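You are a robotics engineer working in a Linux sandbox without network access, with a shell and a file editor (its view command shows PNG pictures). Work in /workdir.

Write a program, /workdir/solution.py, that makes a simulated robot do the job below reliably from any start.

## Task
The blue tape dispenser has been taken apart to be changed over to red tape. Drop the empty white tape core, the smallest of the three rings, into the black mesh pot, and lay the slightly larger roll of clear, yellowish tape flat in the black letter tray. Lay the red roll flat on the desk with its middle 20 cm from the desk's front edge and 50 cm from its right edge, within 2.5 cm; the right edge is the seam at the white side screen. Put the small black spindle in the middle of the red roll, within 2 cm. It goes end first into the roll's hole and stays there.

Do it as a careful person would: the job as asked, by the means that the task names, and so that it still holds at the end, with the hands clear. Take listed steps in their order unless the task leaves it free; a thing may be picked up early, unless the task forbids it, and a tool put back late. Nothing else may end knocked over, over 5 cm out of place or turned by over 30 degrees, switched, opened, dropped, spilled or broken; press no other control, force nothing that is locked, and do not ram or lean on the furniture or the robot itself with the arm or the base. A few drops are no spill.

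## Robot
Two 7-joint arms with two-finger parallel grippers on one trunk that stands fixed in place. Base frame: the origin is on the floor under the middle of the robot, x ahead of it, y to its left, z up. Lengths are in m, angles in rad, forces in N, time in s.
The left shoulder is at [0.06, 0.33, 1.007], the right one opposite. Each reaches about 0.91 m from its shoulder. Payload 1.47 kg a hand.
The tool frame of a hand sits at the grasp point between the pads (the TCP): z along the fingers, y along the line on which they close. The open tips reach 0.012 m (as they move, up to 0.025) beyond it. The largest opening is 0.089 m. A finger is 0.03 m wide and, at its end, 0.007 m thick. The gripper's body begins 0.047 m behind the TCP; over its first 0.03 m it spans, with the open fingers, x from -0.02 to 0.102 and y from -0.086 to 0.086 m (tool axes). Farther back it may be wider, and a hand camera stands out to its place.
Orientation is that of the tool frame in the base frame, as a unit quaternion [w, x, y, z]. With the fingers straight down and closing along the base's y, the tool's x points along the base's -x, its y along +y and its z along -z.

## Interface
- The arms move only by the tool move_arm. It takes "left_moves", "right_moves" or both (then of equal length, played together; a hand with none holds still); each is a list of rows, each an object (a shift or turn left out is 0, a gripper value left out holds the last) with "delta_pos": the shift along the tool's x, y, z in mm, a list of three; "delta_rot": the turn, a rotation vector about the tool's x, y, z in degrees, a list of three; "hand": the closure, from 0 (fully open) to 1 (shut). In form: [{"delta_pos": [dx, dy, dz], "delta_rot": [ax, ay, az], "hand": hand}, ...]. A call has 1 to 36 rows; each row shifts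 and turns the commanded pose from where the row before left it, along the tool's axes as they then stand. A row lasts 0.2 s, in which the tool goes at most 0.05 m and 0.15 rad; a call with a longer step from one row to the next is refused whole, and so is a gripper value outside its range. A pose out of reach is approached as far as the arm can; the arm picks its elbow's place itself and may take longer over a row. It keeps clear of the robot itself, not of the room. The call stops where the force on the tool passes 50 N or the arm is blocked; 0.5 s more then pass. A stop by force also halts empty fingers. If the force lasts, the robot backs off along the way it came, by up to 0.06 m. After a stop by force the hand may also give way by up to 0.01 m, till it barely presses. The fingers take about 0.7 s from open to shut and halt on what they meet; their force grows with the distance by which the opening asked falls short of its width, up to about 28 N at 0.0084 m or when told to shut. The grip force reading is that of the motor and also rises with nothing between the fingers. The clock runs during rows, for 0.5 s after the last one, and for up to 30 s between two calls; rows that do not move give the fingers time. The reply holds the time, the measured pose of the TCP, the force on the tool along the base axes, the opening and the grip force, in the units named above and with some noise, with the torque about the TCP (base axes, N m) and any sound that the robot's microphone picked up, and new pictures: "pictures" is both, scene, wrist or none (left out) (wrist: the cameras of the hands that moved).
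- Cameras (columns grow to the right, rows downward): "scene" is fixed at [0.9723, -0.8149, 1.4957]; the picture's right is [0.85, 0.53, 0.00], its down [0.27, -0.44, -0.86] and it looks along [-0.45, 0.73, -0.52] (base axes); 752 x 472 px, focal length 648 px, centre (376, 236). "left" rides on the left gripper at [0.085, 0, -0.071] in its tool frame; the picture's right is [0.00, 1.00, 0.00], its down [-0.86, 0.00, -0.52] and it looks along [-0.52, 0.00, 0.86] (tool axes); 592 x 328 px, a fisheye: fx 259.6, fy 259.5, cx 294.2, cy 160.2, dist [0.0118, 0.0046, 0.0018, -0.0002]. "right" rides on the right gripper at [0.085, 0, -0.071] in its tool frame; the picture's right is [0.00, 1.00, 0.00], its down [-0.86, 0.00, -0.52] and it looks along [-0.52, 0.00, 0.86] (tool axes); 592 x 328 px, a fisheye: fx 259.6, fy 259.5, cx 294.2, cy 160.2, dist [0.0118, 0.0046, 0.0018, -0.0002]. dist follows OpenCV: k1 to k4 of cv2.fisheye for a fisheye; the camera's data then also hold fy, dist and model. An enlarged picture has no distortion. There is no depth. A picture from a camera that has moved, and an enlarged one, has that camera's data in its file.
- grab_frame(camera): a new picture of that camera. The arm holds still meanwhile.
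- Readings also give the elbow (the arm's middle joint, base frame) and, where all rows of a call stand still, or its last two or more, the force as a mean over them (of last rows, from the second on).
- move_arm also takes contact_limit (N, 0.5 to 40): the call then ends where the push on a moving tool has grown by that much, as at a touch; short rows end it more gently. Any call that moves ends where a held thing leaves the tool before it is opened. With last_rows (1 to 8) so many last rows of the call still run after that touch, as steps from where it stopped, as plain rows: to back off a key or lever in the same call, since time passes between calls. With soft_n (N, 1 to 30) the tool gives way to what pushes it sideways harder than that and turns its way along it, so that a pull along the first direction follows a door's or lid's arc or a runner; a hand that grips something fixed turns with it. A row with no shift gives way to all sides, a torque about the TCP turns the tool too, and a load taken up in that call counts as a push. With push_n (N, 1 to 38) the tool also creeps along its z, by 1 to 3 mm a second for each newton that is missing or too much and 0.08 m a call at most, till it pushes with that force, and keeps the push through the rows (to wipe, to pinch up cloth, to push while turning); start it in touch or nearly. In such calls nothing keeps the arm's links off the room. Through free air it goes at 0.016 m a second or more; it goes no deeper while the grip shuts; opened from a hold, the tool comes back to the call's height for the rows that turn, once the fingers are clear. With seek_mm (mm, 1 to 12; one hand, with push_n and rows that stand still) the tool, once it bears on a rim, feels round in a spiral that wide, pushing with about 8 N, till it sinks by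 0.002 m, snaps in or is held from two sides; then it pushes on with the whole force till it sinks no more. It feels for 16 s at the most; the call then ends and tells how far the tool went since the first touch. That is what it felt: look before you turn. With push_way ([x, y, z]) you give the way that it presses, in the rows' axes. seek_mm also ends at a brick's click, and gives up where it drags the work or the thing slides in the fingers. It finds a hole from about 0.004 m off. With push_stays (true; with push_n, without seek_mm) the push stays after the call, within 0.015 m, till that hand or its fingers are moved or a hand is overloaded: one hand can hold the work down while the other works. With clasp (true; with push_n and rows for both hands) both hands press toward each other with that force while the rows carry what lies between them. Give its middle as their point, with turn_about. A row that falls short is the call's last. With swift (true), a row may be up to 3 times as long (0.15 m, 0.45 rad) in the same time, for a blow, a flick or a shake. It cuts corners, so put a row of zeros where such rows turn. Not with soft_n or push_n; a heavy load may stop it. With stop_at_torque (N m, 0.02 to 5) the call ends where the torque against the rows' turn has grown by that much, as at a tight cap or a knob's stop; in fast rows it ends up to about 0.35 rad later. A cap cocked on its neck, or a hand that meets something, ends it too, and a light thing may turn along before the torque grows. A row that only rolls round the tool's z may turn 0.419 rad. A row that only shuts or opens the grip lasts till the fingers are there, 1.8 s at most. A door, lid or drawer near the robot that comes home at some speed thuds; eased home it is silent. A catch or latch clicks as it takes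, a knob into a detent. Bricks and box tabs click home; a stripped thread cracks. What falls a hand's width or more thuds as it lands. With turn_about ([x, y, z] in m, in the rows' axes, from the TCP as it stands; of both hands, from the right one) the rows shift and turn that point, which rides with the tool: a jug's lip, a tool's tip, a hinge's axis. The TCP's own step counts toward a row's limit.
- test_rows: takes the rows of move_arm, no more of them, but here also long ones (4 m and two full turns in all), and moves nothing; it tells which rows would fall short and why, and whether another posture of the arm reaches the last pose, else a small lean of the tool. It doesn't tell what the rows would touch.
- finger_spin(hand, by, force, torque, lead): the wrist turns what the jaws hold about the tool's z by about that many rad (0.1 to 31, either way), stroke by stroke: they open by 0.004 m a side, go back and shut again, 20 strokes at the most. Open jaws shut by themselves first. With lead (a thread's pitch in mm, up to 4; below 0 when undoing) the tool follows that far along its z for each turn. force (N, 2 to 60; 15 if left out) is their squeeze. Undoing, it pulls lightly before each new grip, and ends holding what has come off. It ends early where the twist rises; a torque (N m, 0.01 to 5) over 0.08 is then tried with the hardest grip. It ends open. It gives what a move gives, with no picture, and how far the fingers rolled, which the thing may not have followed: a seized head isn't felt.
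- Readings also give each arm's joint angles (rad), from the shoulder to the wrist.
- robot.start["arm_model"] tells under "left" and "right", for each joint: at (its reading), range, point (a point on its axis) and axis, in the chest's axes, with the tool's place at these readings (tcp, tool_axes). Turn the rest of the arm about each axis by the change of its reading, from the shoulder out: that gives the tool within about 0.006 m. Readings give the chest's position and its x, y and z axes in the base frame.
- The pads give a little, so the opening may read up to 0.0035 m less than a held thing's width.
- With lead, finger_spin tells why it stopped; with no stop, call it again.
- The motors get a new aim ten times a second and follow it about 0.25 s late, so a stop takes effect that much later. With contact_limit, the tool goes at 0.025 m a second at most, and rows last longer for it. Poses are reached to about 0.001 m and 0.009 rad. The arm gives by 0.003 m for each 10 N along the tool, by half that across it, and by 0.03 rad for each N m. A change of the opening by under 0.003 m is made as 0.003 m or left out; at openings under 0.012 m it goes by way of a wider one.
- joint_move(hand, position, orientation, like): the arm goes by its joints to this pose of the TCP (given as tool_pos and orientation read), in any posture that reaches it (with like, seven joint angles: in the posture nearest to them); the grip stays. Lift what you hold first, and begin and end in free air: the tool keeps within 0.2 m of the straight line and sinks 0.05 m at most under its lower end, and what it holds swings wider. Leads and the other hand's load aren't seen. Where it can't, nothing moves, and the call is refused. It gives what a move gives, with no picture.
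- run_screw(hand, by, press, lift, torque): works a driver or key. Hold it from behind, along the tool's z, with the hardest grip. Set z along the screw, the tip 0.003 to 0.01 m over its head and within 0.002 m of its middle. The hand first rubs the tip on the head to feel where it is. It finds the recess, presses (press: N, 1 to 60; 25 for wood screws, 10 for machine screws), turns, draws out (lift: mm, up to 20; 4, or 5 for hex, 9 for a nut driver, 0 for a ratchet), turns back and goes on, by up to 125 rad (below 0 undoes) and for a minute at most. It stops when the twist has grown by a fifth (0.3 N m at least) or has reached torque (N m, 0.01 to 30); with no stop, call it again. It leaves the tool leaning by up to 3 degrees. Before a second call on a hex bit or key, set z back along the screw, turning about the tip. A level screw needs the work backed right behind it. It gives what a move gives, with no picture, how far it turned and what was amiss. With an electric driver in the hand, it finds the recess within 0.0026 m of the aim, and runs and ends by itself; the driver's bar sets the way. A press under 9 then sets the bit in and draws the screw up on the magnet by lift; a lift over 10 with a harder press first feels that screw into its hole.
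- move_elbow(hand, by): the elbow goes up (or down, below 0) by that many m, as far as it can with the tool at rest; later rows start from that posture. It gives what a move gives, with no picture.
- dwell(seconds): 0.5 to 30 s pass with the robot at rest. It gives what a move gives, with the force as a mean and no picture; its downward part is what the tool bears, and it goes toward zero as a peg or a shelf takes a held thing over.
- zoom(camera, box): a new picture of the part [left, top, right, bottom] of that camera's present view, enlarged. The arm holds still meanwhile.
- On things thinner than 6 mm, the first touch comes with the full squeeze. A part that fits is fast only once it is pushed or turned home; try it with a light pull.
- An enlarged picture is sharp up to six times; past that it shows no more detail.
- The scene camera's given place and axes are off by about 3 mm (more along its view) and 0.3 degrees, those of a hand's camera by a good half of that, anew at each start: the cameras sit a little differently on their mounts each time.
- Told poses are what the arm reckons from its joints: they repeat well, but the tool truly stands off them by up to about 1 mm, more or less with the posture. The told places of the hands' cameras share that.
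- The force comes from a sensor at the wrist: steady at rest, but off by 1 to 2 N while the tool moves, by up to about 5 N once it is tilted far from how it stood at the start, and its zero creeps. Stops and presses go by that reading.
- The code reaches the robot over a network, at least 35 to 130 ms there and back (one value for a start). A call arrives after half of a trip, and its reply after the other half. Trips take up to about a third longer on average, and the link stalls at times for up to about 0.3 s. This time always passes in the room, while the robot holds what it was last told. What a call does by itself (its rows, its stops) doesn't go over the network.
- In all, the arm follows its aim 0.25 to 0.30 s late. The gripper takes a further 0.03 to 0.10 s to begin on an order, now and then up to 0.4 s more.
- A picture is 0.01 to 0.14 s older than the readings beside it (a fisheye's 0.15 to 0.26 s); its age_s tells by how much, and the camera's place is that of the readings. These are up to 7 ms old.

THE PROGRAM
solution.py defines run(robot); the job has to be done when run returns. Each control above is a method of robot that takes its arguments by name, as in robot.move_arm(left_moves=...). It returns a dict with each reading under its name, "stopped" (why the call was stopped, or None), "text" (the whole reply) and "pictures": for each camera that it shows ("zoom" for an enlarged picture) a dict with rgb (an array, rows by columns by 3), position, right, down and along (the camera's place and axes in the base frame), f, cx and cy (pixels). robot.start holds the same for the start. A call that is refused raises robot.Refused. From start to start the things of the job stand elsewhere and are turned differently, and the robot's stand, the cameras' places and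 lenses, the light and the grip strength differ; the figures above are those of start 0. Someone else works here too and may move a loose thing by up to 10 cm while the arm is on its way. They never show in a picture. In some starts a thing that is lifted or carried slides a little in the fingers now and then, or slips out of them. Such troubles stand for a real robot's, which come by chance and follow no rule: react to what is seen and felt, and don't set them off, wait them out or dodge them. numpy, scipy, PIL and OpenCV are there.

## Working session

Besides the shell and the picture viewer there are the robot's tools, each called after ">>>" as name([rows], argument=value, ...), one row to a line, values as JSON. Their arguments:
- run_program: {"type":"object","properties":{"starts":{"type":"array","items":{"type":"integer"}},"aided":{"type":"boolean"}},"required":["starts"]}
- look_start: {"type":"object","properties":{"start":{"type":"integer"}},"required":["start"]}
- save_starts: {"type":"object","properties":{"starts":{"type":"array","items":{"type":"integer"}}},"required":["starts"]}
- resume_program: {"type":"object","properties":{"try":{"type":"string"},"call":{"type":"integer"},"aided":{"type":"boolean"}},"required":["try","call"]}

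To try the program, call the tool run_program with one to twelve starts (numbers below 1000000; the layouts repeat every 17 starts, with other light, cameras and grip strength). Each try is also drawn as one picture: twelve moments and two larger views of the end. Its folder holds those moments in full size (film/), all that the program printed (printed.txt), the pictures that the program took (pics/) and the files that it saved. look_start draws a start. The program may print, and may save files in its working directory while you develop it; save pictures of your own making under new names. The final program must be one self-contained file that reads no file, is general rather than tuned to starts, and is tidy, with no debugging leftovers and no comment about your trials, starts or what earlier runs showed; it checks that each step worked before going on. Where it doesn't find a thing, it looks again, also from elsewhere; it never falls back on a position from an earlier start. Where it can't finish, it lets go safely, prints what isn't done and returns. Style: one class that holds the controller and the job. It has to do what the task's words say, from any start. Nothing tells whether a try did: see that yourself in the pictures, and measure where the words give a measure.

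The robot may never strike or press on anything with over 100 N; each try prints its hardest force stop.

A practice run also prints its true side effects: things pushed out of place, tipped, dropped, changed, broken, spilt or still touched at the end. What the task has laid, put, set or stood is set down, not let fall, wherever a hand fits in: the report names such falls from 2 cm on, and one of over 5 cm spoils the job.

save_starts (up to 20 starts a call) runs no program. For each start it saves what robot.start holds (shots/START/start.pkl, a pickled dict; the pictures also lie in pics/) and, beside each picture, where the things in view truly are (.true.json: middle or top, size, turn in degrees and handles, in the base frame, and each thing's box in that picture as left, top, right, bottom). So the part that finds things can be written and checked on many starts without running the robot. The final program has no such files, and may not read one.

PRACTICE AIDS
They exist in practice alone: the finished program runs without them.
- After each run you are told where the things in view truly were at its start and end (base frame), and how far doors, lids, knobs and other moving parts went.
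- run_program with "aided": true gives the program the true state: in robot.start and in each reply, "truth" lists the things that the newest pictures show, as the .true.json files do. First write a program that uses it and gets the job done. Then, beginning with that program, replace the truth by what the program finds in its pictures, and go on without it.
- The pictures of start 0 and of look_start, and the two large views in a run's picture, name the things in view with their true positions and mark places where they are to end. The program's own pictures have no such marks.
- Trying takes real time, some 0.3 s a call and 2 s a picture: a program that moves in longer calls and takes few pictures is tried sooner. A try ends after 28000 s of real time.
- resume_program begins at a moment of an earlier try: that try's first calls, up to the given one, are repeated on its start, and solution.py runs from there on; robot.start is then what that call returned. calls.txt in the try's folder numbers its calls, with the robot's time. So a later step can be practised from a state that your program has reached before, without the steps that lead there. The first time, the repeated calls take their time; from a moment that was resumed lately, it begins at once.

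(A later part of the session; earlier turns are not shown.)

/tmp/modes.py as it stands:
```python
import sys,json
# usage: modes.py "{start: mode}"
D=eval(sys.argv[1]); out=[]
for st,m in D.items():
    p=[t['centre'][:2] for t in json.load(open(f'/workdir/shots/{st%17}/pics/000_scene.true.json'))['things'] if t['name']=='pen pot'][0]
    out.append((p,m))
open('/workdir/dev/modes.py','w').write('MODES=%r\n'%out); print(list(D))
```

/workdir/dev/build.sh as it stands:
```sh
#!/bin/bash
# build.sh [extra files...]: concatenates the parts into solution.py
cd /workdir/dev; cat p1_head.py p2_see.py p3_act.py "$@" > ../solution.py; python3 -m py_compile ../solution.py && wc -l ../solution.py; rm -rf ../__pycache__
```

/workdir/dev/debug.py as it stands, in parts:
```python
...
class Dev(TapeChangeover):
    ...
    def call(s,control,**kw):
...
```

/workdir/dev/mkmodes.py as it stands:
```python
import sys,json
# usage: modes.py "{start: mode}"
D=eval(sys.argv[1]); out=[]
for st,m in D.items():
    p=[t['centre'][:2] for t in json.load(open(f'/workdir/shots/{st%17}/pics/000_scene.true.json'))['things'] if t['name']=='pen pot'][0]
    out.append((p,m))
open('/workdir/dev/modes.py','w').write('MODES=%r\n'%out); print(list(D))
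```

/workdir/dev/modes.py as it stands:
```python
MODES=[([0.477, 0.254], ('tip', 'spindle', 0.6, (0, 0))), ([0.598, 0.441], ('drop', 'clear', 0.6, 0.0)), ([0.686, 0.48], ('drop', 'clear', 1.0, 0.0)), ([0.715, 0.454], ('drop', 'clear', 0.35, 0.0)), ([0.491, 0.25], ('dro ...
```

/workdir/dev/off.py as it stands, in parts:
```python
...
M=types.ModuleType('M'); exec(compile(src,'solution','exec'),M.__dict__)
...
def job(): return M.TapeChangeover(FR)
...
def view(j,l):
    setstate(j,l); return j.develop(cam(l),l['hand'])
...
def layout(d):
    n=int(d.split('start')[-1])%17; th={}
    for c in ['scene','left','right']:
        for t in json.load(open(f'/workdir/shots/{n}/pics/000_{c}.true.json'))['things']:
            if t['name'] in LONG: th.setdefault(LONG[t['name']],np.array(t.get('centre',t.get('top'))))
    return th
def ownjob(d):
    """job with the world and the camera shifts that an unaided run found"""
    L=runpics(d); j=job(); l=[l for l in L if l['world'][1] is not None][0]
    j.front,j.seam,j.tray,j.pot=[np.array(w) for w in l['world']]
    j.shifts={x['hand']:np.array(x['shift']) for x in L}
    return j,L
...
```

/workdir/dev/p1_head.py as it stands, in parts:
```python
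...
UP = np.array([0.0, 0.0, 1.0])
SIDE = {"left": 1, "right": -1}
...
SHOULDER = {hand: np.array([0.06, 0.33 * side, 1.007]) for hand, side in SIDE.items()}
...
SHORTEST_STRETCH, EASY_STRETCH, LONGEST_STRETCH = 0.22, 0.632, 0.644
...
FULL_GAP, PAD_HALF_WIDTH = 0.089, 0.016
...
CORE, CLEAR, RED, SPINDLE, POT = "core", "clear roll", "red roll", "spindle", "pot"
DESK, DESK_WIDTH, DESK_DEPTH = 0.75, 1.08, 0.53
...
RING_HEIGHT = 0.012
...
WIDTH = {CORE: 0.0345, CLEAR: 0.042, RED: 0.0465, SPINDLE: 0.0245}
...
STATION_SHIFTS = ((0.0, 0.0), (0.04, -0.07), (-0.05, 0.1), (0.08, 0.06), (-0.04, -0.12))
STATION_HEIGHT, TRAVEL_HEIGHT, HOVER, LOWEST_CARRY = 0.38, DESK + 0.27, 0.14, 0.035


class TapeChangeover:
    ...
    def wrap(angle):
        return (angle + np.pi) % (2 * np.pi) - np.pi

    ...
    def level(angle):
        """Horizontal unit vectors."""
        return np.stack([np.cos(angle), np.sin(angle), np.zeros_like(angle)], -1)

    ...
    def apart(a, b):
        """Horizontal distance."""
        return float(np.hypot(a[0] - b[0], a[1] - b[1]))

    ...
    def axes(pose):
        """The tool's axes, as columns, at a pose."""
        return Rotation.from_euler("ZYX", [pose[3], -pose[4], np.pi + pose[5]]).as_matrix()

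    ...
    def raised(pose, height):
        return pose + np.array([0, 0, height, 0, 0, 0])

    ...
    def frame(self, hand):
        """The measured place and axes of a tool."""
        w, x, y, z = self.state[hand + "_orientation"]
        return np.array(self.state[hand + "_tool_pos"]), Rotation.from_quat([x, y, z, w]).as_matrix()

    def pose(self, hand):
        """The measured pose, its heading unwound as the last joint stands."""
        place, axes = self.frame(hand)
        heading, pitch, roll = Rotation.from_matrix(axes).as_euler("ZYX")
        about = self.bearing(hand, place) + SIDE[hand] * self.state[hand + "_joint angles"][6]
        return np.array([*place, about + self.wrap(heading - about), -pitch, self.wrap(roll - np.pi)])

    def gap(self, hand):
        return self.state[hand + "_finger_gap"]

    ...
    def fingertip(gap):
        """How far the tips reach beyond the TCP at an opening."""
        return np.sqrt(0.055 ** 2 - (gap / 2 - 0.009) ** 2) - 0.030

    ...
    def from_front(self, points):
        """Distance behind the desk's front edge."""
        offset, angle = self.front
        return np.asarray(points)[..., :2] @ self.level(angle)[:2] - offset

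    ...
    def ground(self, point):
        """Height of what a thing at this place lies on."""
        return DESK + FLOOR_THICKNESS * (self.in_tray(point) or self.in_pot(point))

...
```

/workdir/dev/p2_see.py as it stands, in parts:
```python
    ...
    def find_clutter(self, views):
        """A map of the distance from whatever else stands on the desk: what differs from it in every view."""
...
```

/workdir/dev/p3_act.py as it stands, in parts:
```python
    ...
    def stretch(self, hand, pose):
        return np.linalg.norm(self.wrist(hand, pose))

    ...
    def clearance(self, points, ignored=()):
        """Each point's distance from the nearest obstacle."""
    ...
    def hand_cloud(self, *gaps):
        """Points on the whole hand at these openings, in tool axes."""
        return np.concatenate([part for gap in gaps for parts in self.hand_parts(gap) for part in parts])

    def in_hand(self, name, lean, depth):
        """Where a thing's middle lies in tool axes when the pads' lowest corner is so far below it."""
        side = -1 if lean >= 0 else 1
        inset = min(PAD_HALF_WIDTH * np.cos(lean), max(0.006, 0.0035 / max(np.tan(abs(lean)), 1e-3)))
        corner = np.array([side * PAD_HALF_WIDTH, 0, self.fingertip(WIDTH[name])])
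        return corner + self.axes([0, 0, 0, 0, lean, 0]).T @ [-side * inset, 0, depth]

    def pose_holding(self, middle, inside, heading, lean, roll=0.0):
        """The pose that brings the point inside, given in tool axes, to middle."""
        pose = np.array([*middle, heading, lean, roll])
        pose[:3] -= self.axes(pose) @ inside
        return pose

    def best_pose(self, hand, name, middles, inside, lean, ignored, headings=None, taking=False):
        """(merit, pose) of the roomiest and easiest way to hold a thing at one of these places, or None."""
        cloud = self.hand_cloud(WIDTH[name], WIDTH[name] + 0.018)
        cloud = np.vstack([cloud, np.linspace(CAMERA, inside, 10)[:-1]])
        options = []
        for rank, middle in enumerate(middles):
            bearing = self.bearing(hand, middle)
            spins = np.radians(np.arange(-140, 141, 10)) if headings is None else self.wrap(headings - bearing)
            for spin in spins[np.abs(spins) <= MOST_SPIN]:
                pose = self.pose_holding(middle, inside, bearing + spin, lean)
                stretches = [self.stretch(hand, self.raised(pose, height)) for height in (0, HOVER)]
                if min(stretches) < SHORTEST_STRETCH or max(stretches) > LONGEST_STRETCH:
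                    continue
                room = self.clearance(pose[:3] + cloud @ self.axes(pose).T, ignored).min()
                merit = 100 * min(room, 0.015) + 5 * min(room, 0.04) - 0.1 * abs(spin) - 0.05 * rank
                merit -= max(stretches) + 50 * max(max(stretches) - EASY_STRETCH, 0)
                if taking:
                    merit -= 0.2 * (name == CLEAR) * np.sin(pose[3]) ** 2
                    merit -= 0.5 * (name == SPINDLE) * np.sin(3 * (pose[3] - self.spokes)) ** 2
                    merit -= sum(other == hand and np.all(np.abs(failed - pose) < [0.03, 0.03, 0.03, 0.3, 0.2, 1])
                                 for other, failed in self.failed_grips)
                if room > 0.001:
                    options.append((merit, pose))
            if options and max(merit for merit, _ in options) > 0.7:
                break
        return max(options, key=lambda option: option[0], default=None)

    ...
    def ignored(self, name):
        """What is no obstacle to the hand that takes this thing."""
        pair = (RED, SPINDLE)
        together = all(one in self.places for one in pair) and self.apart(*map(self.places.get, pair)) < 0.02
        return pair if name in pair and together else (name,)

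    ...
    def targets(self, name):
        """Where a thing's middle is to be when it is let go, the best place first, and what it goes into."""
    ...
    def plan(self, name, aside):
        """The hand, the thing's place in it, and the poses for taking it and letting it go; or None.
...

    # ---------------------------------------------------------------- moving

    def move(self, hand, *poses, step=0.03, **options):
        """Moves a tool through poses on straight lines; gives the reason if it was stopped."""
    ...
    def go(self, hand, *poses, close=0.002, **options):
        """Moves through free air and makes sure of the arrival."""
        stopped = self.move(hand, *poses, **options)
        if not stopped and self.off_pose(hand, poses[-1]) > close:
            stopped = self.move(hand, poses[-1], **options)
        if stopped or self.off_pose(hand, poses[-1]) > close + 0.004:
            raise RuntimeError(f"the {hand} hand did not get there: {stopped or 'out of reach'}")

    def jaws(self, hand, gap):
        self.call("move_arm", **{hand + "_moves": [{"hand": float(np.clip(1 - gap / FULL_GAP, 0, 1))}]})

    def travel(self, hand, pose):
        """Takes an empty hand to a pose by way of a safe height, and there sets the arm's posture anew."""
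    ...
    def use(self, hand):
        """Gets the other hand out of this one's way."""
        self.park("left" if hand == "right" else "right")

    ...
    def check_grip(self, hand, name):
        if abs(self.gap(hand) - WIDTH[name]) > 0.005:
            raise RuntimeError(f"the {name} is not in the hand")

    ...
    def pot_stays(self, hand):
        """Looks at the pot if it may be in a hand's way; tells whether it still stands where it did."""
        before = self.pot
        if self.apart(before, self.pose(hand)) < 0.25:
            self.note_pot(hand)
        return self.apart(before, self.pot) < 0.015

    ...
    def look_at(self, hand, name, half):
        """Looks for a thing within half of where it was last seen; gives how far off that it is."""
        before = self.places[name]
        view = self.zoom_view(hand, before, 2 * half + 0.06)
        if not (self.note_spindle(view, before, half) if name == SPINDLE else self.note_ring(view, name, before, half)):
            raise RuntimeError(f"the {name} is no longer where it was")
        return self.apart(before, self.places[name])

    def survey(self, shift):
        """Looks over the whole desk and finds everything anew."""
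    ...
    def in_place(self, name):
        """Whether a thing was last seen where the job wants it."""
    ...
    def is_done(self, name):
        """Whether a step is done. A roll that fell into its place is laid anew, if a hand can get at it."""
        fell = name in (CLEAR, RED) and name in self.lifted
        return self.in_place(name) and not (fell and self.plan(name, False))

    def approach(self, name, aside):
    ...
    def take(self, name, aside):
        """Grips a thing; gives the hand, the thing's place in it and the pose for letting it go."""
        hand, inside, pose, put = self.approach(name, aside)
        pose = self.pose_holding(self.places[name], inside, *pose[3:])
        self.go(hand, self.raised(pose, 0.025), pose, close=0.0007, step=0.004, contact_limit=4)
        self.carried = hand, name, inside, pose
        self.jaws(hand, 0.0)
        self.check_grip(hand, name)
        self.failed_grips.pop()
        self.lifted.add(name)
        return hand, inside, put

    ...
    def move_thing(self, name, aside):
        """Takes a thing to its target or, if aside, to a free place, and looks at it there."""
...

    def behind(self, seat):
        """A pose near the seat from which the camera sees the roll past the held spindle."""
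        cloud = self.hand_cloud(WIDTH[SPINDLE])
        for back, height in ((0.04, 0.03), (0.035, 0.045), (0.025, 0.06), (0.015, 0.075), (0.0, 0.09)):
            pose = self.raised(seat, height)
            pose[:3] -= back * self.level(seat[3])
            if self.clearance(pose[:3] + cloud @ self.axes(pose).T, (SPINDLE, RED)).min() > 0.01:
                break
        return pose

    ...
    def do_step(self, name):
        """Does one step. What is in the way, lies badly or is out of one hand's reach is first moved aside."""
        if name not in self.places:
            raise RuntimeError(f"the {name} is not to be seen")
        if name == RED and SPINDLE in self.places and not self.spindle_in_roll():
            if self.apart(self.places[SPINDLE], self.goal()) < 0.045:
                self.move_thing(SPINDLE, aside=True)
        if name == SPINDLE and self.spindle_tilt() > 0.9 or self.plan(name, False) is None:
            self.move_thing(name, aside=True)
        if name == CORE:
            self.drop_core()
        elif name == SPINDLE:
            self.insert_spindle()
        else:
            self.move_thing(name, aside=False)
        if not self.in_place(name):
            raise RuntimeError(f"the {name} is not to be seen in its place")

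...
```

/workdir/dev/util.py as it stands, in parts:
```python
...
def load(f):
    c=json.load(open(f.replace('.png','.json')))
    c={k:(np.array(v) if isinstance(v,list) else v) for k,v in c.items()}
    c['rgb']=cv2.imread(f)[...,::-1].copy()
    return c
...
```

```bash
cd /workdir; cat > /tmp/mkworld.py <<'E'
import sys; sys.path.insert(0,'/workdir/dev')
from off import *
out={}
for d in sorted(glob.glob('/workdir/runs/011_*')+glob.glob('/workdir/runs/012_*')+glob.glob('/workdir/runs/015_*')):
    n=int(d.split('start')[-1])%17
    if n in out and not d.split('/')[-1].startswith('015'): continue
    j,L=ownjob(d); th=layout(d)
    frames=[view(j,l) for l in L if l['tag']=='frame_view/survey'][:8]
    j.places={M.CORE:th['core'],M.CLEAR:th['clear'],M.RED:th['red'],M.SPINDLE:th['spindle']}
    out[n]=dict(front=j.front,seam=float(j.seam),tray=j.tray,pot=j.pot,places=j.places,clutter=j.find_clutter(frames))
    print(n,len(frames),end='; ')
pickle.dump(out,open('/tmp/worlds.pkl','wb'))
E
python3 /tmp/mkworld.py
cat > /tmp/pl.py <<'E'
import sys; sys.path.insert(0,'/workdir/dev')
from off import *
import copy
W=pickle.load(open('/tmp/worlds.pkl','rb'))
def wj(n):
    j=job(); j.__dict__.update(copy.deepcopy(W[n])); return j
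def show(j,name):
    p=j.plan(name,False)
    if p is None: return name+' NONE'
    h,inside,take,put=p
    room=j.clearance(take[:3]+j.hand_cloud(M.WIDTH[name],M.WIDTH[name]+.018)@j.axes(take).T,j.ignored(name)).min()
    return '%s %s h%4.0f l%3.0f room%3.0f s%.3f'%(name[:5],h[0],np.degrees(take[3]),np.degrees(take[4]),room*1e3,max(j.stretch(h,j.raised(take,z)) for z in(0,.14)))
def one(n):
    j=wj(n); r=[]
    for name in M.STEPS:
        r.append(show(j,name))
        if name!=M.SPINDLE: j.places[name]=j.targets(name)[0][0] if name!=M.CORE else np.array([*j.pot,.76])
    return '%2d '%n+' | '.join(r)
if __name__=='__main__':
    from multiprocessing import Pool
    print('\n'.join(Pool(8).map(one,sorted(W))))
E
echo; OMP_NUM_THREADS=1 python3 /tmp/pl.py
python3 - <<'E'
p='/workdir/dev/p3_act.py'; s=open(p).read()
old="""        inset = min(PAD_HALF_WIDTH * np.cos(lean), max(0.006, 0.0035 / max(np.tan(abs(lean)), 1e-3)))
"""
new="""        inset = min(PAD_HALF_WIDTH * np.cos(lean), 0.008 * np.cos(2 * lean) / max(np.sin(2 * abs(lean)), 1e-3))
"""
assert old in s; open(p,'w').write(s.replace(old,new))
E
echo; OMP_NUM_THREADS=1 python3 /tmp/pl.py
```

```text
11 8; 12 8; 13 8; 14 8; 15 8; 16 8; 0 8; 1 8; 2 8; 3 8; 4 8; 5 8; 6 8; 7 8; 8 8; 9 8; 5 8; 6 8; 7 8; 8 8; 9 8; 10 8; 11 8; 12 8; 13 8; 14 8; 15 8; 16 8; 
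 0 core l h -81 l 24 room 15 s0.595 | clear r h  19 l 24 room 15 s0.621 | red r l h -29 l  0 room 62 s0.374 | spind l h  -3 l  0 room 42 s0.494
 1 core l h -31 l  0 room 55 s0.615 | clear r h  16 l 24 room 75 s0.606 | red r l h -16 l  8 room 48 s0.599 | spind l h -58 l  0 room 20 s0.444
 2 core l h -28 l  8 room 28 s0.626 | clear r h  20 l 16 room 77 s0.607 | red r l h -14 l  0 room 68 s0.463 | spind l h  -2 l  0 room 39 s0.555
 3 core l h  10 l  8 room 27 s0.621 | clear r h  43 l 32 room 15 s0.616 | red r l h  45 l 16 room 15 s0.515 | spind l h -55 l  0 room 35 s0.440
 4 core l h -22 l  8 room 69 s0.545 | clear r h  19 l 24 room 36 s0.621 | red r l h -38 l  0 room 53 s0.516 | spind l h -59 l  0 room 90 s0.429
 5 core l h -42 l  0 room 12 s0.437 | clear r h  19 l 24 room 61 s0.621 | red r l h -30 l  0 room 36 s0.488 | spind r h  56 l  0 room 45 s0.566
 6 core l h -40 l 16 room132 s0.390 | clear r h   9 l 24 room 39 s0.623 | red r l h -25 l  8 room 35 s0.618 | spind l h   2 l  0 room 48 s0.609
 7 core l h -32 l  0 room 34 s0.542 | clear r h -44 l 48 room  9 s0.622 | red r l h -57 l  0 room 26 s0.451 | spind r h  54 l 16 room 35 s0.625
 8 core l h -32 l  0 room 32 s0.524 | clear r h  19 l 24 room 25 s0.621 | red r l h   8 l  0 room 30 s0.450 | spind l h   3 l  0 room106 s0.542
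 9 core l h-180 l  0 room 16 s0.579 | clear r h  17 l  8 room 36 s0.626 | red r l h -62 l  0 room 16 s0.479 | spind r h  55 l  0 room 27 s0.599
10 core l h -17 l  0 room130 s0.365 | clear r h  43 l 32 room 20 s0.616 | red r l h   1 l  0 room102 s0.566 | spind l h   4 l  0 room 36 s0.593
11 core l h -19 l  0 room 72 s0.366 | clear l h -65 l 40 room 15 s0.636 | red r l h -32 l  0 room 59 s0.459 | spind l h  -1 l  8 room 19 s0.600
12 core l h -33 l  8 room 20 s0.354 | clear r h   4 l 16 room 35 s0.630 | red r l h -22 l  0 room 74 s0.398 | spind l h  -6 l  0 room 16 s0.557
13 core l h -56 l 16 room 30 s0.608 | clear r h -44 l 48 room  9 s0.622 | red r l h  -4 l  0 room 62 s0.609 | spind r h  -3 l  8 room 39 s0.609
14 core l h -37 l  0 room 34 s0.437 | clear r h  20 l 16 room 22 s0.607 | red r l h -10 l  0 room 38 s0.604 | spind l h   0 l  0 room 35 s0.590
15 core l h -38 l  0 room 48 s0.476 | clear l h -58 l 48 room 16 s0.627 | red r l h  35 l  0 room 19 s0.340 | spind l h -59 l  0 room 79 s0.384
16 core l h -43 l  0 room 41 s0.497 | clear r h  19 l 24 room 54 s0.621 | red r l h  -7 l  0 room 76 s0.634 | spind l h -61 l  0 room 75 s0.442

 0 core l h -91 l 24 room 19 s0.610 | clear r h  19 l 24 room 15 s0.622 | red r l h -29 l  0 room 62 s0.374 | spind l h  -3 l  0 room 42 s0.494
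 1 core l h -31 l  0 room 55 s0.615 | clear r h  16 l 24 room 74 s0.607 | red r l h -16 l  8 room 48 s0.599 | spind l h -58 l  0 room 20 s0.444
 2 core l h -28 l  8 room 28 s0.626 | clear r h  20 l 16 room 77 s0.606 | red r l h -14 l  0 room 68 s0.463 | spind l h  -2 l  0 room 39 s0.555
 3 core l h  10 l  8 room 27 s0.621 | clear r h  43 l 32 room 16 s0.618 | red r l h  45 l 16 room 15 s0.514 | spind l h -55 l  0 room 35 s0.440
 4 core l h -22 l  8 room 69 s0.545 | clear r h  19 l 24 room 36 s0.622 | red r l h -38 l  0 room 53 s0.516 | spind l h -59 l  0 room 90 s0.429
 5 core l h -42 l  0 room 12 s0.437 | clear r h  19 l 24 room 62 s0.622 | red r l h -30 l  0 room 36 s0.488 | spind r h  56 l  0 room 45 s0.566
 6 core l h -40 l 16 room132 s0.390 | clear r h   9 l 24 room 40 s0.623 | red r l h -25 l  8 room 35 s0.618 | spind l h   2 l  0 room 48 s0.609
 7 core l h -32 l  0 room 34 s0.542 | clear r h -44 l 40 room  3 s0.634 | red r l h -57 l  0 room 26 s0.451 | spind r h  54 l 16 room 35 s0.625
 8 core l h -32 l  0 room 32 s0.524 | clear r h  19 l 24 room 25 s0.622 | red r l h   8 l  0 room 30 s0.450 | spind l h   3 l  0 room106 s0.542
 9 core l h-180 l  0 room 16 s0.579 | clear r h  17 l  8 room 36 s0.626 | red r l h -62 l  0 room 16 s0.479 | spind r h  55 l  0 room 27 s0.599
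10 core l h -17 l  0 room130 s0.365 | clear r h  33 l 32 room 15 s0.612 | red r l h   1 l  0 room102 s0.566 | spind l h   4 l  0 room 36 s0.593
11 core l h -19 l  0 room 72 s0.366 | clear l h -65 l 48 room 12 s0.626 | red r l h -32 l  0 room 59 s0.459 | spind l h  -1 l  8 room 19 s0.600
12 core l h -33 l  8 room 20 s0.354 | clear r h   4 l 16 room 35 s0.629 | red r l h -22 l  0 room 74 s0.398 | spind l h  -6 l  0 room 16 s0.557
13 core l h -56 l 16 room 30 s0.608 | clear r h -44 l 40 room  3 s0.634 | red r l h  -4 l  0 room 62 s0.609 | spind r h  -3 l  8 room 39 s0.609
14 core l h -37 l  0 room 34 s0.437 | clear r h  20 l 16 room 22 s0.606 | red r l h -10 l  0 room 38 s0.604 | spind l h   0 l  0 room 35 s0.590
15 core l h -38 l  0 room 48 s0.476 | clear l h -58 l 48 room 10 s0.632 | red r l h  35 l  0 room 19 s0.340 | spind l h -59 l  0 room 79 s0.384
16 core l h -43 l  0 room 41 s0.497 | clear r h  19 l 24 room 55 s0.622 | red r l h  -7 l  0 room 76 s0.634 | spind l h -61 l  0 room 75 s0.442
```

```bash
cd /workdir; python3 - <<'E'
p='/workdir/dev/p3_act.py'; s=open(p).read()
old="""    def jaws(self, hand, gap):
        self.call("move_arm", **{hand + "_moves": [{"hand": float(np.clip(1 - gap / FULL_GAP, 0, 1))}]})
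"""
new="""    def jaws(self, hand, *gaps):
        self.call("move_arm", **{hand + "_moves": [{"hand": float(np.clip(1 - gap / FULL_GAP, 0, 1))} for gap in gaps]})

    def grip(self, hand, name):
        \"\"\"Shuts the fingers in small steps, so that they don't flick the thing away.\"\"\"
        self.jaws(hand, *np.arange(WIDTH[name] + 0.012, WIDTH[name] - 0.006, -0.004), 0.0)
"""
assert old in s; s=s.replace(old,new)
old="""        self.jaws(hand, 0.0)
        self.check_grip(hand, name)
        self.failed_grips.pop()
"""
assert old in s; s=s.replace(old,old.replace("self.jaws(hand, 0.0)","self.grip(hand, name)"))
open(p,'w').write(s)
E
cat > dev/exp_grip.py <<'E'

class Exp(Dev):
    def true(s,hand):
        s.call('grab_frame',camera=hand); t=s.T['clear tape roll']; return np.array(t['centre']),t['yaw']
    def run(s):
        inset,slow=s.mode; lean=np.radians(48)
        s.survey((0,0)); home=s.places[CLEAR].copy()
        corner=np.array([-PAD_HALF_WIDTH,0,s.fingertip(WIDTH[CLEAR])]); inside=corner+s.axes([0,0,0,0,lean,0]).T@[inset,0,.0045]
        opts=[(s.best_pose(h,CLEAR,[home-[.02,0,0]],inside,lean,(CLEAR,)),h) for h in SIDE]
        (m,pose),hand=max([o for o in opts if o[0]],key=lambda o:o[0][0]); H=pose[3]
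        s.use(hand); s.travel(hand,s.raised(pose,HOVER)); s.jaws(hand,.06); out=[]
        for i in range(27):
            c,yaw=s.true(hand); p=s.pose_holding([*c[:2],.756],inside,H,lean)
            s.go(hand,s.raised(p,.025)); s.go(hand,p,close=.0007,step=.004,contact_limit=4)
            s.grip(hand,CLEAR) if slow else s.jaws(hand,0.0)
            g=s.gap(hand); s.go(hand,s.raised(p,.02),step=.02); c2,yaw2=s.true(hand)
            place,axes=s.frame(hand); d=(c2-place-axes@inside)
            tab=np.degrees(s.wrap(np.radians(yaw+281)-H))
            out.append('%4.0f:%.1f/%+.0f/%+.0f'%(tab,g*1e3,d@s.level(H)*1e3,d[2]*1e3))
            if s.gap(hand)>.03:
                q=s.pose_holding(home-[.02,0,0],inside,H+.23+np.radians(s.wrap(np.radians(yaw-yaw2))*180/np.pi).clip(-.1,.2),lean); q[2]=p[2]
                s.go(hand,s.raised(q,.02),s.raised(q,.0005),step=.005)
            s.jaws(hand,.06); s.move(hand,s.raised(s.pose(hand),.03))
        print(' '.join(out))
def run(robot):
    j=Exp(robot); core=np.array([t['centre'][:2] for t in robot.start['truth'] if t['name']=='pen pot'][0])
    j.mode=min(MODES,key=lambda m:np.linalg.norm(core-m[0]))[1]; print('mode',j.mode)
    try: j.run()
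    except Abort: print('ABORTED by guard')
E
python3 -c "print([(s,s%17) for s in range(7000,7020)])"
python3 dev/mkmodes.py "{7005:(0.006,False),7006:(0.006,True),7008:(0.003,True),7009:(-0.001,True),7003:(0.003,False)}"; dev/build.sh debug.py exp_grip.py modes.py
```

```text
[(7000, 13), (7001, 14), (7002, 15), (7003, 16), (7004, 0), (7005, 1), (7006, 2), (7007, 3), (7008, 4), (7009, 5), (7010, 6), (7011, 7), (7012, 8), (7013, 9), (7014, 10), (7015, 11), (7016, 12), (7017, 13), (7018, 14), (7019, 15)]
[7005, 7006, 7008, 7009, 7003]
1328 ../solution.py
```

>>> run_program(starts=[7005,7006,7008,7009,7003], aided=true)

```text
start 7005: the program ran to its end; ended at 406 s after 292 calls; force stops 0; side effects: none; picture: runs/023_start7005/film.png
truly, at the start (base frame, m): empty tape core middle [0.637, -0.012, 0.756], turned -167.0 degrees; pen pot middle [0.477, 0.254, 0.799], turned 171.0 degrees; clear tape roll middle [0.801, -0.122, 0.756], turned -90.0 degrees; letter tray middle [0.539, -0.343, 0.782], turned 20.0 degrees; red marking tape middle [0.727, 0.137, 0.756], turned -128.0 degrees; middle desk top [0.69, 0.03, 0.75], turned -90.0 degrees; tape spindle middle [0.523, 0.178, 0.765], turned 48.0 degrees
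truly, at the end (base frame, m): empty tape core middle [0.637, -0.012, 0.756], turned -167.0 degrees; pen pot middle [0.477, 0.254, 0.799], turned 171.0 degrees; clear tape roll middle [0.782, -0.122, 0.756], turned -91.0 degrees; letter tray middle [0.539, -0.343, 0.782], turned 20.0 degrees; red marking tape middle [0.727, 0.137, 0.756], turned -128.0 degrees; middle desk top [0.69, 0.03, 0.75], turned -90.0 degrees; tape spindle middle [0.523, 0.178, 0.765], turned 48.0 degrees; tape dispenser middle [0.812, 0.037, 0.776], turned -90.0 degrees; cable flap middle [1.06, -0.1, 0.767], turned to 27.0 degrees (shut 0.0, open 100.0); socket switch middle [1.022, -0.182, 0.649], turned to 9.0 degrees (shut -9.0, open 9.0); outlet network plug middle [1.022, -0.234, 0.663], turned -90.0 degrees; mains plug middle [1.022, -0.025, 0.65], turned -90.0 degrees; network cable middle [0.961, 0.115, 0.745]; eraser middle [0.54, 0.43, 0.756], turned -90.0 degrees; desk number sign middle [1.167, -0.141, 0.965], turned -90.0 degrees; mains cord middle [1.019, 0.226, 0.746]
truly, parts that move: stapler arm turns from 0 (shut) to 9 (open) degrees: -0 at the start, -0 to -0 on the way, -0 at the end; front right aerial turns from 0 (shut) to -75 (open) degrees: -16.2 at the start, -16.2 to -16.2 on the way, -16.2 at the end; wi-fi button slides from 0 (shut) to 2 (open) mm: -0 at the start, -0 to -0 on the way, -0 at the end; pairing button slides from 0 (shut) to 2 (open) mm: -0 at the start, -0 to -0 on the way, -0 at the end; router power button slides from 0 (shut) to 2 (open) mm: -0 at the start, -0 to -0 on the way, -0 at the end; right aerial turns from 0 (shut) to -75 (open) degrees: -5.1 at the start, -5.1 to -5.1 on the way, -5.1 at the end; cable flap turns from 0 (shut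) to 100 (open) degrees: 27 at the start, 27 to 27 on the way, 27 at the end; tape end slides from 0 (shut) to 90 (open) mm: 0 at the start, 0 to 0 on the way, 0 at the end
mode (0.006, False)
 175:42.3/+0/-0 -171:42.3/-0/-1 -159:42.1/-2/-2 -145:42.1/+0/-0 -131:42.3/-0/-0 -117:42.3/+2/+0 -105:46.0/+1/-1  -92:47.1/+1/-0  -79:0.0/+26/-20  -71:42.8/+1/-1  -56:42.1/+1/+0  -43:42.3/+0/+0  -30:42.1/+0/+0  -17:42.1/+0/+1   -3:42.1/-0/+0   13:42.3/+0/-1   26:42.3/-0/-1   38:42.1/-0/+1   51:42.1/+1/+0   65:42.3/+0/-0   78:42.1/-0/+0   91:41.6/+3/-1  104:46.7/+0/+0  119:42.3/+3/+1  133:42.3/+0/+1  146:42.1/+0/-0  160:42.1/+1/+0

start 7006: the program ran to its end; ended at 393 s after 286 calls; force stops 0; side effects: none; picture: runs/023_start7006/film.png
truly, at the start (base frame, m): empty tape core middle [0.696, -0.011, 0.756], turned 91.0 degrees; pen pot middle [0.598, 0.441, 0.799], turned -67.0 degrees; clear tape roll middle [0.751, -0.072, 0.756], turned -90.0 degrees; letter tray middle [0.458, -0.238, 0.782], turned 4.0 degrees; red marking tape middle [0.558, 0.21, 0.756], turned 141.0 degrees; middle desk top [0.64, 0.08, 0.75], turned -90.0 degrees; tape spindle middle [0.621, 0.103, 0.765], turned -16.0 degrees; eraser middle [0.49, 0.48, 0.756], turned -90.0 degrees
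truly, at the end (base frame, m): empty tape core middle [0.696, -0.011, 0.756], turned 91.0 degrees; pen pot middle [0.598, 0.441, 0.799], turned -67.0 degrees; clear tape roll middle [0.734, -0.073, 0.756], turned -57.0 degrees; letter tray middle [0.458, -0.238, 0.782], turned 4.0 degrees; red marking tape middle [0.558, 0.21, 0.756], turned 141.0 degrees; middle desk top [0.64, 0.08, 0.75], turned -90.0 degrees; tape spindle middle [0.621, 0.103, 0.765], turned -16.0 degrees; tape end middle [0.714, -0.085, 0.756], slid to -0.0 (shut 0.0, open 0.09); tape dispenser middle [0.762, 0.087, 0.776], turned -90.0 degrees; cable flap middle [1.01, -0.05, 0.767], turned to 27.0 degrees (shut 0.0, open 100.0); socket switch middle [0.972, -0.132, 0.649], turned to 9.0 degrees (shut -9.0, open 9.0); network cable middle [0.911, 0.165, 0.745]; mains plug middle [0.972, 0.025, 0.65], turned -90.0 degrees; outlet network plug middle [0.972, -0.184, 0.663], turned -90.0 degrees; stapler arm middle [0.481, -0.651, 0.791], turned to -0.0 degrees (shut 0.0, open 9.0); stapler middle [0.48, -0.65, 0.766], turned -20.0 degrees
truly, parts that move: stapler arm turns from 0 (shut) to 9 (open) degrees: -0 at the start, -0 to -0 on the way, -0 at the end; front right aerial turns from 0 (shut) to -75 (open) degrees: -16.2 at the start, -16.2 to -16.2 on the way, -16.2 at the end; pairing button slides from 0 (shut) to 2 (open) mm: -0 at the start, -0 to -0 on the way, -0 at the end; wi-fi button slides from 0 (shut) to 2 (open) mm: -0 at the start, -0 to -0 on the way, -0 at the end; right aerial turns from 0 (shut) to -75 (open) degrees: -5.1 at the start, -5.1 to -5.1 on the way, -5.1 at the end; router power button slides from 0 (shut) to 2 (open) mm: -0 at the start, -0 to -0 on the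 way, -0 at the end; left aerial turns from 0 (shut) to -75 (open) degrees: -11.8 at the start, -11.8 to -11.8 on the way, -11.8 at the end; cable flap turns from 0 (shut) to 100 (open) degrees: 27 at the start, 27 to 27 on the way, 27 at the end
mode (0.006, True)
-138:42.0/+1/+0 -126:42.0/+0/-0 -113:42.8/+2/-0 -100:46.8/-0/+0  -88:0.0/+39/-20  -39:42.0/-0/-0  -26:42.4/+1/+1  -15:41.6/+1/+0   -1:42.0/+0/+1   13:42.4/-0/+1   26:42.0/+0/-1   40:42.0/-0/-1   53:42.0/+1/-0   67:42.0/+0/-0   80:42.0/-0/-0   93:42.0/+1/-1  106:46.0/+1/-0  121:42.8/+0/-0  136:42.4/-0/+0  149:42.0/+0/-1  163:42.0/+1/+0  176:42.0/+0/+0 -172:42.0/-0/-1 -158:42.0/-0/-0 -144:42.0/+0/+0 -131:42.0/+1/-1 -117:42.4/+2/-0

start 7008: the program ran to its end; ended at 396 s after 289 calls; force stops 0; side effects: none; picture: runs/023_start7008/film.png
truly, at the start (base frame, m): empty tape core middle [0.654, 0.096, 0.756], turned 98.0 degrees; pen pot middle [0.715, 0.454, 0.799], turned 45.0 degrees; clear tape roll middle [0.801, -0.072, 0.756], turned -90.0 degrees; letter tray middle [0.585, -0.286, 0.782], turned 82.0 degrees; red marking tape middle [0.509, -0.018, 0.756], turned 180.0 degrees; middle desk top [0.69, 0.08, 0.75], turned -90.0 degrees; tape spindle middle [0.47, 0.1, 0.765], turned 17.0 degrees; eraser middle [0.54, 0.48, 0.756], turned -90.0 degrees
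truly, at the end (base frame, m): empty tape core middle [0.654, 0.096, 0.756], turned 98.0 degrees; pen pot middle [0.715, 0.454, 0.799], turned 45.0 degrees; clear tape roll middle [0.782, -0.071, 0.756], turned -92.0 degrees; letter tray middle [0.585, -0.286, 0.782], turned 82.0 degrees; red marking tape middle [0.509, -0.018, 0.756], turned 180.0 degrees; middle desk top [0.69, 0.08, 0.75], turned -90.0 degrees; tape spindle middle [0.47, 0.1, 0.765], turned 17.0 degrees; tape end middle [0.759, -0.069, 0.756], slid to 0.0 (shut 0.0, open 0.09); tape dispenser middle [0.812, 0.087, 0.776], turned -90.0 degrees; cable flap middle [1.06, -0.05, 0.767], turned to 27.0 degrees (shut 0.0, open 100.0); mains plug middle [1.022, 0.025, 0.65], turned -90.0 degrees; network cable middle [0.961, 0.165, 0.745]; stapler arm middle [0.531, -0.65, 0.791], turned to -0.0 degrees (shut 0.0, open 9.0); stapler middle [0.53, -0.65, 0.766], turned -20.0 degrees; desk number sign middle [1.167, -0.091, 0.965], turned -90.0 degrees; mains cord middle [1.019, 0.276, 0.746]
truly, parts that move: stapler arm turns from 0 (shut) to 9 (open) degrees: -0 at the start, -0 to -0 on the way, -0 at the end; front right aerial turns from 0 (shut) to -75 (open) degrees: -16.2 at the start, -16.2 to -16.2 on the way, -16.2 at the end; pairing button slides from 0 (shut) to 2 (open) mm: -0 at the start, -0 to -0 on the way, -0 at the end; router power button slides from 0 (shut) to 2 (open) mm: -0 at the start, -0 to -0 on the way, -0 at the end; right aerial turns from 0 (shut) to -75 (open) degrees: -5.1 at the start, -5.1 to -5.1 on the way, -5.1 at the end; wi-fi button slides from 0 (shut) to 2 (open) mm: -0 at the start, -0 to -0 on the way, -0 at the end; cable flap turns from 0 (shut) to 100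 (open) degrees: 27 at the start, 27 to 27 on the way, 27 at the end; tape end slides from 0 (shut) to 90 (open) mm: 0 at the start, 0 to 0 on the way, 0 at the end
mode (0.003, True)
-140:42.0/-0/-1 -128:42.0/-0/-0 -114:42.0/+2/-4 -101:46.9/+1/+1  -89:47.3/+1/-1  -76:44.1/+2/-0  -63:43.7/+0/-0  -50:42.3/+1/-1  -37:42.0/-0/-1  -23:42.3/+1/+0   -9:42.3/+0/-1    4:42.0/+1/-1   17:42.0/-0/-0   31:42.3/+1/-0   44:42.3/+0/+0   58:42.0/+1/-1   72:42.0/+1/+0   85:47.3/+0/-0   98:47.3/+0/+0  111:45.1/+1/+0  126:42.7/+2/-1  139:42.3/+1/-1  152:42.3/+1/-0  165:42.0/+1/-0  179:42.0/+0/-0 -168:42.3/-1/-1 -155:42.0/-0/+0

start 7009: the program ran to its end; ended at 398 s after 288 calls; force stops 0; side effects: none; picture: runs/023_start7009/film.png
truly, at the start (base frame, m): empty tape core middle [0.51, 0.15, 0.756], turned 137.0 degrees; pen pot middle [0.491, 0.25, 0.799], turned 126.0 degrees; clear tape roll middle [0.801, -0.072, 0.756], turned -90.0 degrees; letter tray middle [0.548, -0.308, 0.782], turned 155.0 degrees; red marking tape middle [0.475, -0.014, 0.756], turned 111.0 degrees; middle desk top [0.69, 0.08, 0.75], turned -90.0 degrees; tape spindle middle [0.616, -0.064, 0.765], turned 35.0 degrees
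truly, at the end (base frame, m): empty tape core middle [0.51, 0.15, 0.756], turned 137.0 degrees; pen pot middle [0.491, 0.25, 0.799], turned 126.0 degrees; clear tape roll middle [0.781, -0.072, 0.756], turned -91.0 degrees; letter tray middle [0.548, -0.308, 0.782], turned 155.0 degrees; red marking tape middle [0.475, -0.014, 0.756], turned 111.0 degrees; middle desk top [0.69, 0.08, 0.75], turned -90.0 degrees; tape spindle middle [0.616, -0.064, 0.765], turned 35.0 degrees; tape end middle [0.758, -0.071, 0.756], slid to 0.0 (shut 0.0, open 0.09); tape dispenser middle [0.812, 0.087, 0.776], turned -90.0 degrees; cable flap middle [1.06, -0.05, 0.767], turned to 27.0 degrees (shut 0.0, open 100.0); socket switch middle [1.022, -0.132, 0.649], turned to 9.0 degrees (shut -9.0, open 9.0); mains plug middle [1.022, 0.025, 0.65], turned -90.0 degrees; outlet network plug middle [1.022, -0.184, 0.663], turned -90.0 degrees; network cable middle [0.961, 0.165, 0.745]; eraser middle [0.54, 0.48, 0.756], turned -90.0 degrees; desk number sign middle [1.167, -0.092, 0.965], turned -90.0 degrees
truly, parts that move: stapler arm turns from 0 (shut) to 9 (open) degrees: -0 at the start, -0 to -0 on the way, -0 at the end; front right aerial turns from 0 (shut) to -75 (open) degrees: -16.2 at the start, -16.2 to -16.2 on the way, -16.2 at the end; pairing button slides from 0 (shut) to 2 (open) mm: -0 at the start, -0 to -0 on the way, -0 at the end; wi-fi button slides from 0 (shut) to 2 (open) mm: -0 at the start, -0 to -0 on the way, -0 at the end; router power button slides from 0 (shut) to 2 (open) mm: -0 at the start, -0 to -0 on the way, -0 at the end; right aerial turns from 0 (shut) to -75 (open) degrees: -5.1 at the start, -5.1 to -5.1 on the way, -5.1 at the end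; cable flap turns from 0 (shut) to 100 (open) degrees: 27 at the start, 27 to 27 on the way, 27 at the end; socket switch turns from -9 (shut) to 9 (open) degrees: 9 at the start, 9 to 9 on the way, 9 at the end
mode (-0.001, True)
-169:42.4/-0/-0 -156:42.1/+0/-1 -142:41.6/-0/+0 -129:42.1/+1/-0 -116:42.4/-0/-1 -103:45.9/+0/+1  -91:47.3/-0/-0  -78:46.7/-0/+0  -65:44.0/-1/+0  -50:42.4/+0/+1  -37:42.1/+0/+0  -23:42.4/-1/+0  -10:42.4/+0/+1    3:42.1/-0/-0   16:42.1/-0/-0   29:42.4/-0/+1   42:42.1/-1/+0   55:42.1/+0/+1   68:42.4/+1/+0   81:46.7/-1/-1   94:47.3/+1/-1  108:45.9/+1/-1  121:43.2/+0/-0  135:42.4/-1/+0  149:42.1/-0/-1  162:42.1/-0/+0  176:42.4/+1/+0

start 7003: the program ran to its end; ended at 393 s after 292 calls; force stops 0; side effects: none; picture: runs/023_start7003/film.png
truly, at the start (base frame, m): empty tape core middle [0.458, -0.047, 0.756], turned -162.0 degrees; pen pot middle [0.57, 0.295, 0.799], turned 141.0 degrees; clear tape roll middle [0.801, -0.072, 0.756], turned -90.0 degrees; letter tray middle [0.559, -0.305, 0.782], turned -96.0 degrees; red marking tape middle [0.746, 0.247, 0.756], turned 5.0 degrees; middle desk top [0.69, 0.08, 0.75], turned -90.0 degrees; tape spindle middle [0.476, 0.082, 0.765], turned 34.0 degrees
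truly, at the end (base frame, m): empty tape core middle [0.458, -0.047, 0.756], turned -162.0 degrees; pen pot middle [0.57, 0.295, 0.799], turned 141.0 degrees; clear tape roll middle [0.782, -0.071, 0.756], turned -90.0 degrees; letter tray middle [0.559, -0.305, 0.782], turned -96.0 degrees; red marking tape middle [0.746, 0.247, 0.756], turned 5.0 degrees; middle desk top [0.69, 0.08, 0.75], turned -90.0 degrees; tape spindle middle [0.476, 0.082, 0.765], turned 34.0 degrees; tape end middle [0.758, -0.07, 0.756], slid to 0.0 (shut 0.0, open 0.09); tape dispenser middle [0.812, 0.087, 0.776], turned -90.0 degrees; cable flap middle [1.06, -0.05, 0.767], turned to 27.0 degrees (shut 0.0, open 100.0); socket switch middle [1.022, -0.132, 0.649], turned to 9.0 degrees (shut -9.0, open 9.0); mains plug middle [1.022, 0.025, 0.65], turned -90.0 degrees; network cable middle [0.961, 0.165, 0.745]; outlet network plug middle [1.022, -0.184, 0.663], turned -90.0 degrees; eraser middle [0.54, 0.48, 0.756], turned -90.0 degrees; desk number sign middle [1.167, -0.092, 0.965], turned -90.0 degrees
truly, parts that move: stapler arm turns from 0 (shut) to 9 (open) degrees: -0 at the start, -0 to -0 on the way, -0 at the end; front right aerial turns from 0 (shut) to -75 (open) degrees: -16.2 at the start, -16.2 to -16.2 on the way, -16.2 at the end; pairing button slides from 0 (shut) to 2 (open) mm: -0 at the start, -0 to -0 on the way, -0 at the end; wi-fi button slides from 0 (shut) to 2 (open) mm: -0 at the start, -0 to -0 on the way, -0 at the end; router power button slides from 0 (shut) to 2 (open) mm: -0 at the start, -0 to -0 on the way, -0 at the end; right aerial turns from 0 (shut) to -75 (open) degrees: -5.1 at the start, -5.1 to -5.1 on the way, -5.1 at the end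; tape end slides from 0 (shut) to 90 (open) mm: 0 at the start, 0 to 0 on the way, 0 at the end; cable flap turns from 0 (shut) to 100 (open) degrees: 27 at the start, 27 to 27 on the way, 27 at the end
mode (0.003, False)
-169:42.4/+1/-1 -155:42.4/-0/-1 -142:42.0/+0/-0 -129:42.0/+0/-0 -115:42.0/+4/-0 -102:46.4/+0/-1  -89:47.2/+1/-0  -77:44.0/+1/+1  -61:43.2/-0/+1  -46:42.4/-0/-1  -33:42.0/-0/+0  -21:42.0/+0/+0   -8:42.4/+0/+1    4:42.0/+0/-0   17:42.0/+1/+2   31:42.4/+0/+0   44:42.4/+0/+1   57:42.0/-0/+1   70:42.0/-1/+0   84:42.0/+2/-1   97:47.2/+1/-1  110:45.2/+1/-0  124:42.8/+1/+0  138:42.4/-1/+0  151:42.4/+0/-1  164:42.0/-0/-0  177:42.0/+0/+0
```

```bash
cd /workdir
python3 - <<'E'
p='/workdir/dev/p3_act.py'; s=open(p).read()
def rep(old,new):
    global s
    assert s.count(old)==1,(s.count(old),old); s=s.replace(old,new)
rep("""0.008 * np.cos(2 * lean) / max(np.sin(2 * abs(lean)), 1e-3))""","""0.004 / max(np.tan(abs(lean)), 1e-3) - 0.0015)""")
rep('''        """(merit, pose) of the roomiest and easiest way to hold a thing at one of these places, or None."""
        cloud = self.hand_cloud(WIDTH[name], WIDTH[name] + 0.018)
''','''        """(merit, pose) of the roomiest and easiest way to hold a thing at one of these places, or None.

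        With no name, the fingers are shut and empty.
        """
        cloud = self.hand_cloud(WIDTH[name], WIDTH[name] + 0.018) if name else self.hand_cloud(0.0)
''')
rep('''    # ---------------------------------------------------------------- moving
''','''    def drag_shifts(self, name):
        """(merit, shift) of the ways to slide a ring over the desk to where it has more room or is nearer."""
        options = []
        for shift in 0.05 * self.level(np.radians(np.arange(0, 360, 20))):
            path = np.linspace(self.places[name], self.places[name] + shift, 6)
            room = self.clearance(path, (name,))
            far = min(self.apart(shoulder, path[-1]) for shoulder in SHOULDER.values())
            if room[1:].min() >= min(room[0], WIDTH[name] / 2) and self.from_front(path[-1]) > 0.04:
                options.append((40 * min(room[-1], 0.07) - 20 * max(far - 0.7, 0), shift))
        return options

    def plan_drag(self, name):
        """The hand, the pose with a corner of its shut fingers in a ring's hole, and the pose to drag to; or None."""
        cloud, corner = self.hand_cloud(0.0), np.array([-PAD_HALF_WIDTH, 0, self.fingertip(0.0)])
        shifts, plans = self.drag_shifts(name), []
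        for hand, lean in itertools.product(SIDE, np.radians(np.arange(24, 57, 8))):
            inside = corner + self.axes([0, 0, 0, 0, lean, 0]).T @ [HOOK_DEPTH / np.tan(2 * lean), 0, HOOK_DEPTH]
            hook = self.best_pose(hand, None, [self.places[name] + RING_HEIGHT / 2 * UP], inside, lean, (name,))
            for merit, shift in shifts if hook else []:
                end = hook[1] + [*shift, 0, 0, 0]
                points = np.linspace(hook[1], end, 4)[:, None, :3] + cloud @ self.axes(end).T
                if self.clearance(points, (name,)).min() > 0.001 and self.stretch(hand, end) < LONGEST_STRETCH:
                    plans.append((hook[0] + merit - 0.75 * lean, hand, hook[1], end))
        return max(plans, key=lambda plan: plan[0])[1:] if plans else None

    # ---------------------------------------------------------------- moving
''')
rep('''        return self.in_place(name) and not (fell and self.plan(name, False))
''','''        return self.in_place(name) and not (fell and (self.plan(name, False) or self.plan_drag(name)))
''')
rep('''    def behind(self, seat):
''','''    def drag(self, name):
        """Slides a ring that the open fingers can't get at into the open, by a fingertip in its hole."""
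        plan = self.plan_drag(name)
        if plan is None:
            raise RuntimeError(f"there is no way to move the {name}")
        hand, hook, end = plan
        before = self.places[name]
        self.use(hand)
        self.travel(hand, self.raised(hook, HOVER))
        if not self.pot_stays(hand) or self.look_at(hand, name, 0.04) > 0.01:
            raise RuntimeError(f"the {name} does not stay in one place")
        hook, end = (pose + [*(self.places[name] - before), 0, 0, 0] for pose in (hook, end))
        self.jaws(hand, 0.0)
        self.go(hand, self.raised(hook, 0.025), hook, end, step=0.004, contact_limit=4)
        self.go(hand, self.raised(end, 0.02), self.raised(end, HOVER), close=0.01, step=0.01)
        self.jaws(hand, FULL_GAP)
        if self.look_at(hand, name, 0.08) < 0.02:
            raise RuntimeError(f"the {name} did not slide along")

    def behind(self, seat):
''')
rep('''            self.move_thing(name, aside=True)
        if name == CORE:
''','''            if name == SPINDLE or self.plan(name, True):
                self.move_thing(name, aside=True)
            else:
                self.drag(name)
        if name == CORE:
''')
open(p,'w').write(s)
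p='/workdir/dev/p1_head.py'; s=open(p).read()
rep('''STATION_HEIGHT, TRAVEL_HEIGHT, HOVER, LOWEST_CARRY = 0.38, DESK + 0.27, 0.14, 0.035
''','''STATION_HEIGHT, TRAVEL_HEIGHT, HOVER, LOWEST_CARRY = 0.38, DESK + 0.27, 0.14, 0.035
HOOK_DEPTH = 0.005
''')
open(p,'w').write(s)
E
OMP_NUM_THREADS=1 python3 /tmp/pl.py | cut -d'|' -f1,2
cat > /tmp/map.py <<'E'
import sys; sys.path.insert(0,'/tmp')
from pl import *
def cell(a):
    n,x,y=a; j=wj(n); name=M.CLEAR; j.places[M.CORE]=np.array([*j.pot,.76])
    p=np.array([x,y,0.]); p[2]=j.ground(p)+.006
    if j.clearance(p[None],(name,))[0]<.013: return '#'
    j.places[name]=p
    if j.plan(name,False): return '.'
    if j.plan(name,True): return 'a'
    return 'd' if j.plan_drag(name) else 'X'
if __name__=='__main__':
    from multiprocessing import Pool
    n=int(sys.argv[1]); xs=np.arange(.90,.73,-.015); ys=np.arange(0.0,-.42,-.012)
    t=time.time(); r=Pool(8).map(cell,[(n,x,y) for x in xs for y in ys]); print(time.time()-t, W[n]['tray'])
    for i,x in enumerate(xs): print('%.3f'%x,''.join(r[i*len(ys):(i+1)*len(ys)]))
E
nproc; OMP_NUM_THREADS=1 timeout 550 python3 /tmp/map.py 15
```

```text
 0 core l h -91 l 24 room 19 s0.610 | clear r h  19 l 24 room 15 s0.622 
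 1 core l h -31 l  0 room 55 s0.615 | clear r h  16 l 24 room 75 s0.607 
 2 core l h -28 l  8 room 28 s0.626 | clear r h  20 l 16 room 77 s0.607 
 3 core l h  10 l  8 room 27 s0.621 | clear r h  43 l 32 room 16 s0.617 
 4 core l h -22 l  8 room 69 s0.545 | clear r h  19 l 24 room 36 s0.622 
 5 core l h -42 l  0 room 12 s0.437 | clear r h  19 l 24 room 62 s0.622 
 6 core l h -40 l 16 room132 s0.390 | clear r h   9 l 24 room 40 s0.623 
 7 core l h -32 l  0 room 34 s0.542 | clear r h -44 l 40 room  5 s0.634 
 8 core l h -32 l  0 room 32 s0.524 | clear r h  19 l 24 room 25 s0.622 
 9 core l h-180 l  0 room 16 s0.579 | clear r h  17 l  8 room 36 s0.626 
10 core l h -17 l  0 room130 s0.365 | clear r h  43 l 32 room 21 s0.617 
11 core l h -19 l  0 room 72 s0.366 | clear l h -65 l 48 room 15 s0.624 
12 core l h -33 l  8 room 20 s0.354 | clear r h   4 l 16 room 35 s0.630 
13 core l h -56 l 16 room 30 s0.608 | clear r h -44 l 40 room  4 s0.634 
14 core l h -37 l  0 room 34 s0.437 | clear r h  20 l 16 room 22 s0.607 
15 core l h -38 l  0 room 48 s0.476 | clear l h -58 l 48 room 13 s0.630 
16 core l h -43 l  0 room 41 s0.497 | clear r h  19 l 24 room 54 s0.622 
2
49.022281885147095 [ 0.64 -0.25  4.71]
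0.900 XXXXXXXXXXXXXdddddddddddddddddXXXXX
0.885 X.....dXXXX......................dX
0.870 ......dXXXXddddddddddddddddd.d.ddXX
0.855 .......dXXXXXXXXXXdddddddddddddddXX
0.840 .......dXXXXXXXXXXXXXXXXXXXXXXXXXXX
0.825 .......ddX#######################XX
0.810 ........d########################XX
0.795 ........d########################XX
0.780 ........d###Xdddd........ddddX###XX
0.765 .........###Xd..............dd###XX
0.750 .........###Xd...............d###XX
0.735 .........###X................d###XX
```

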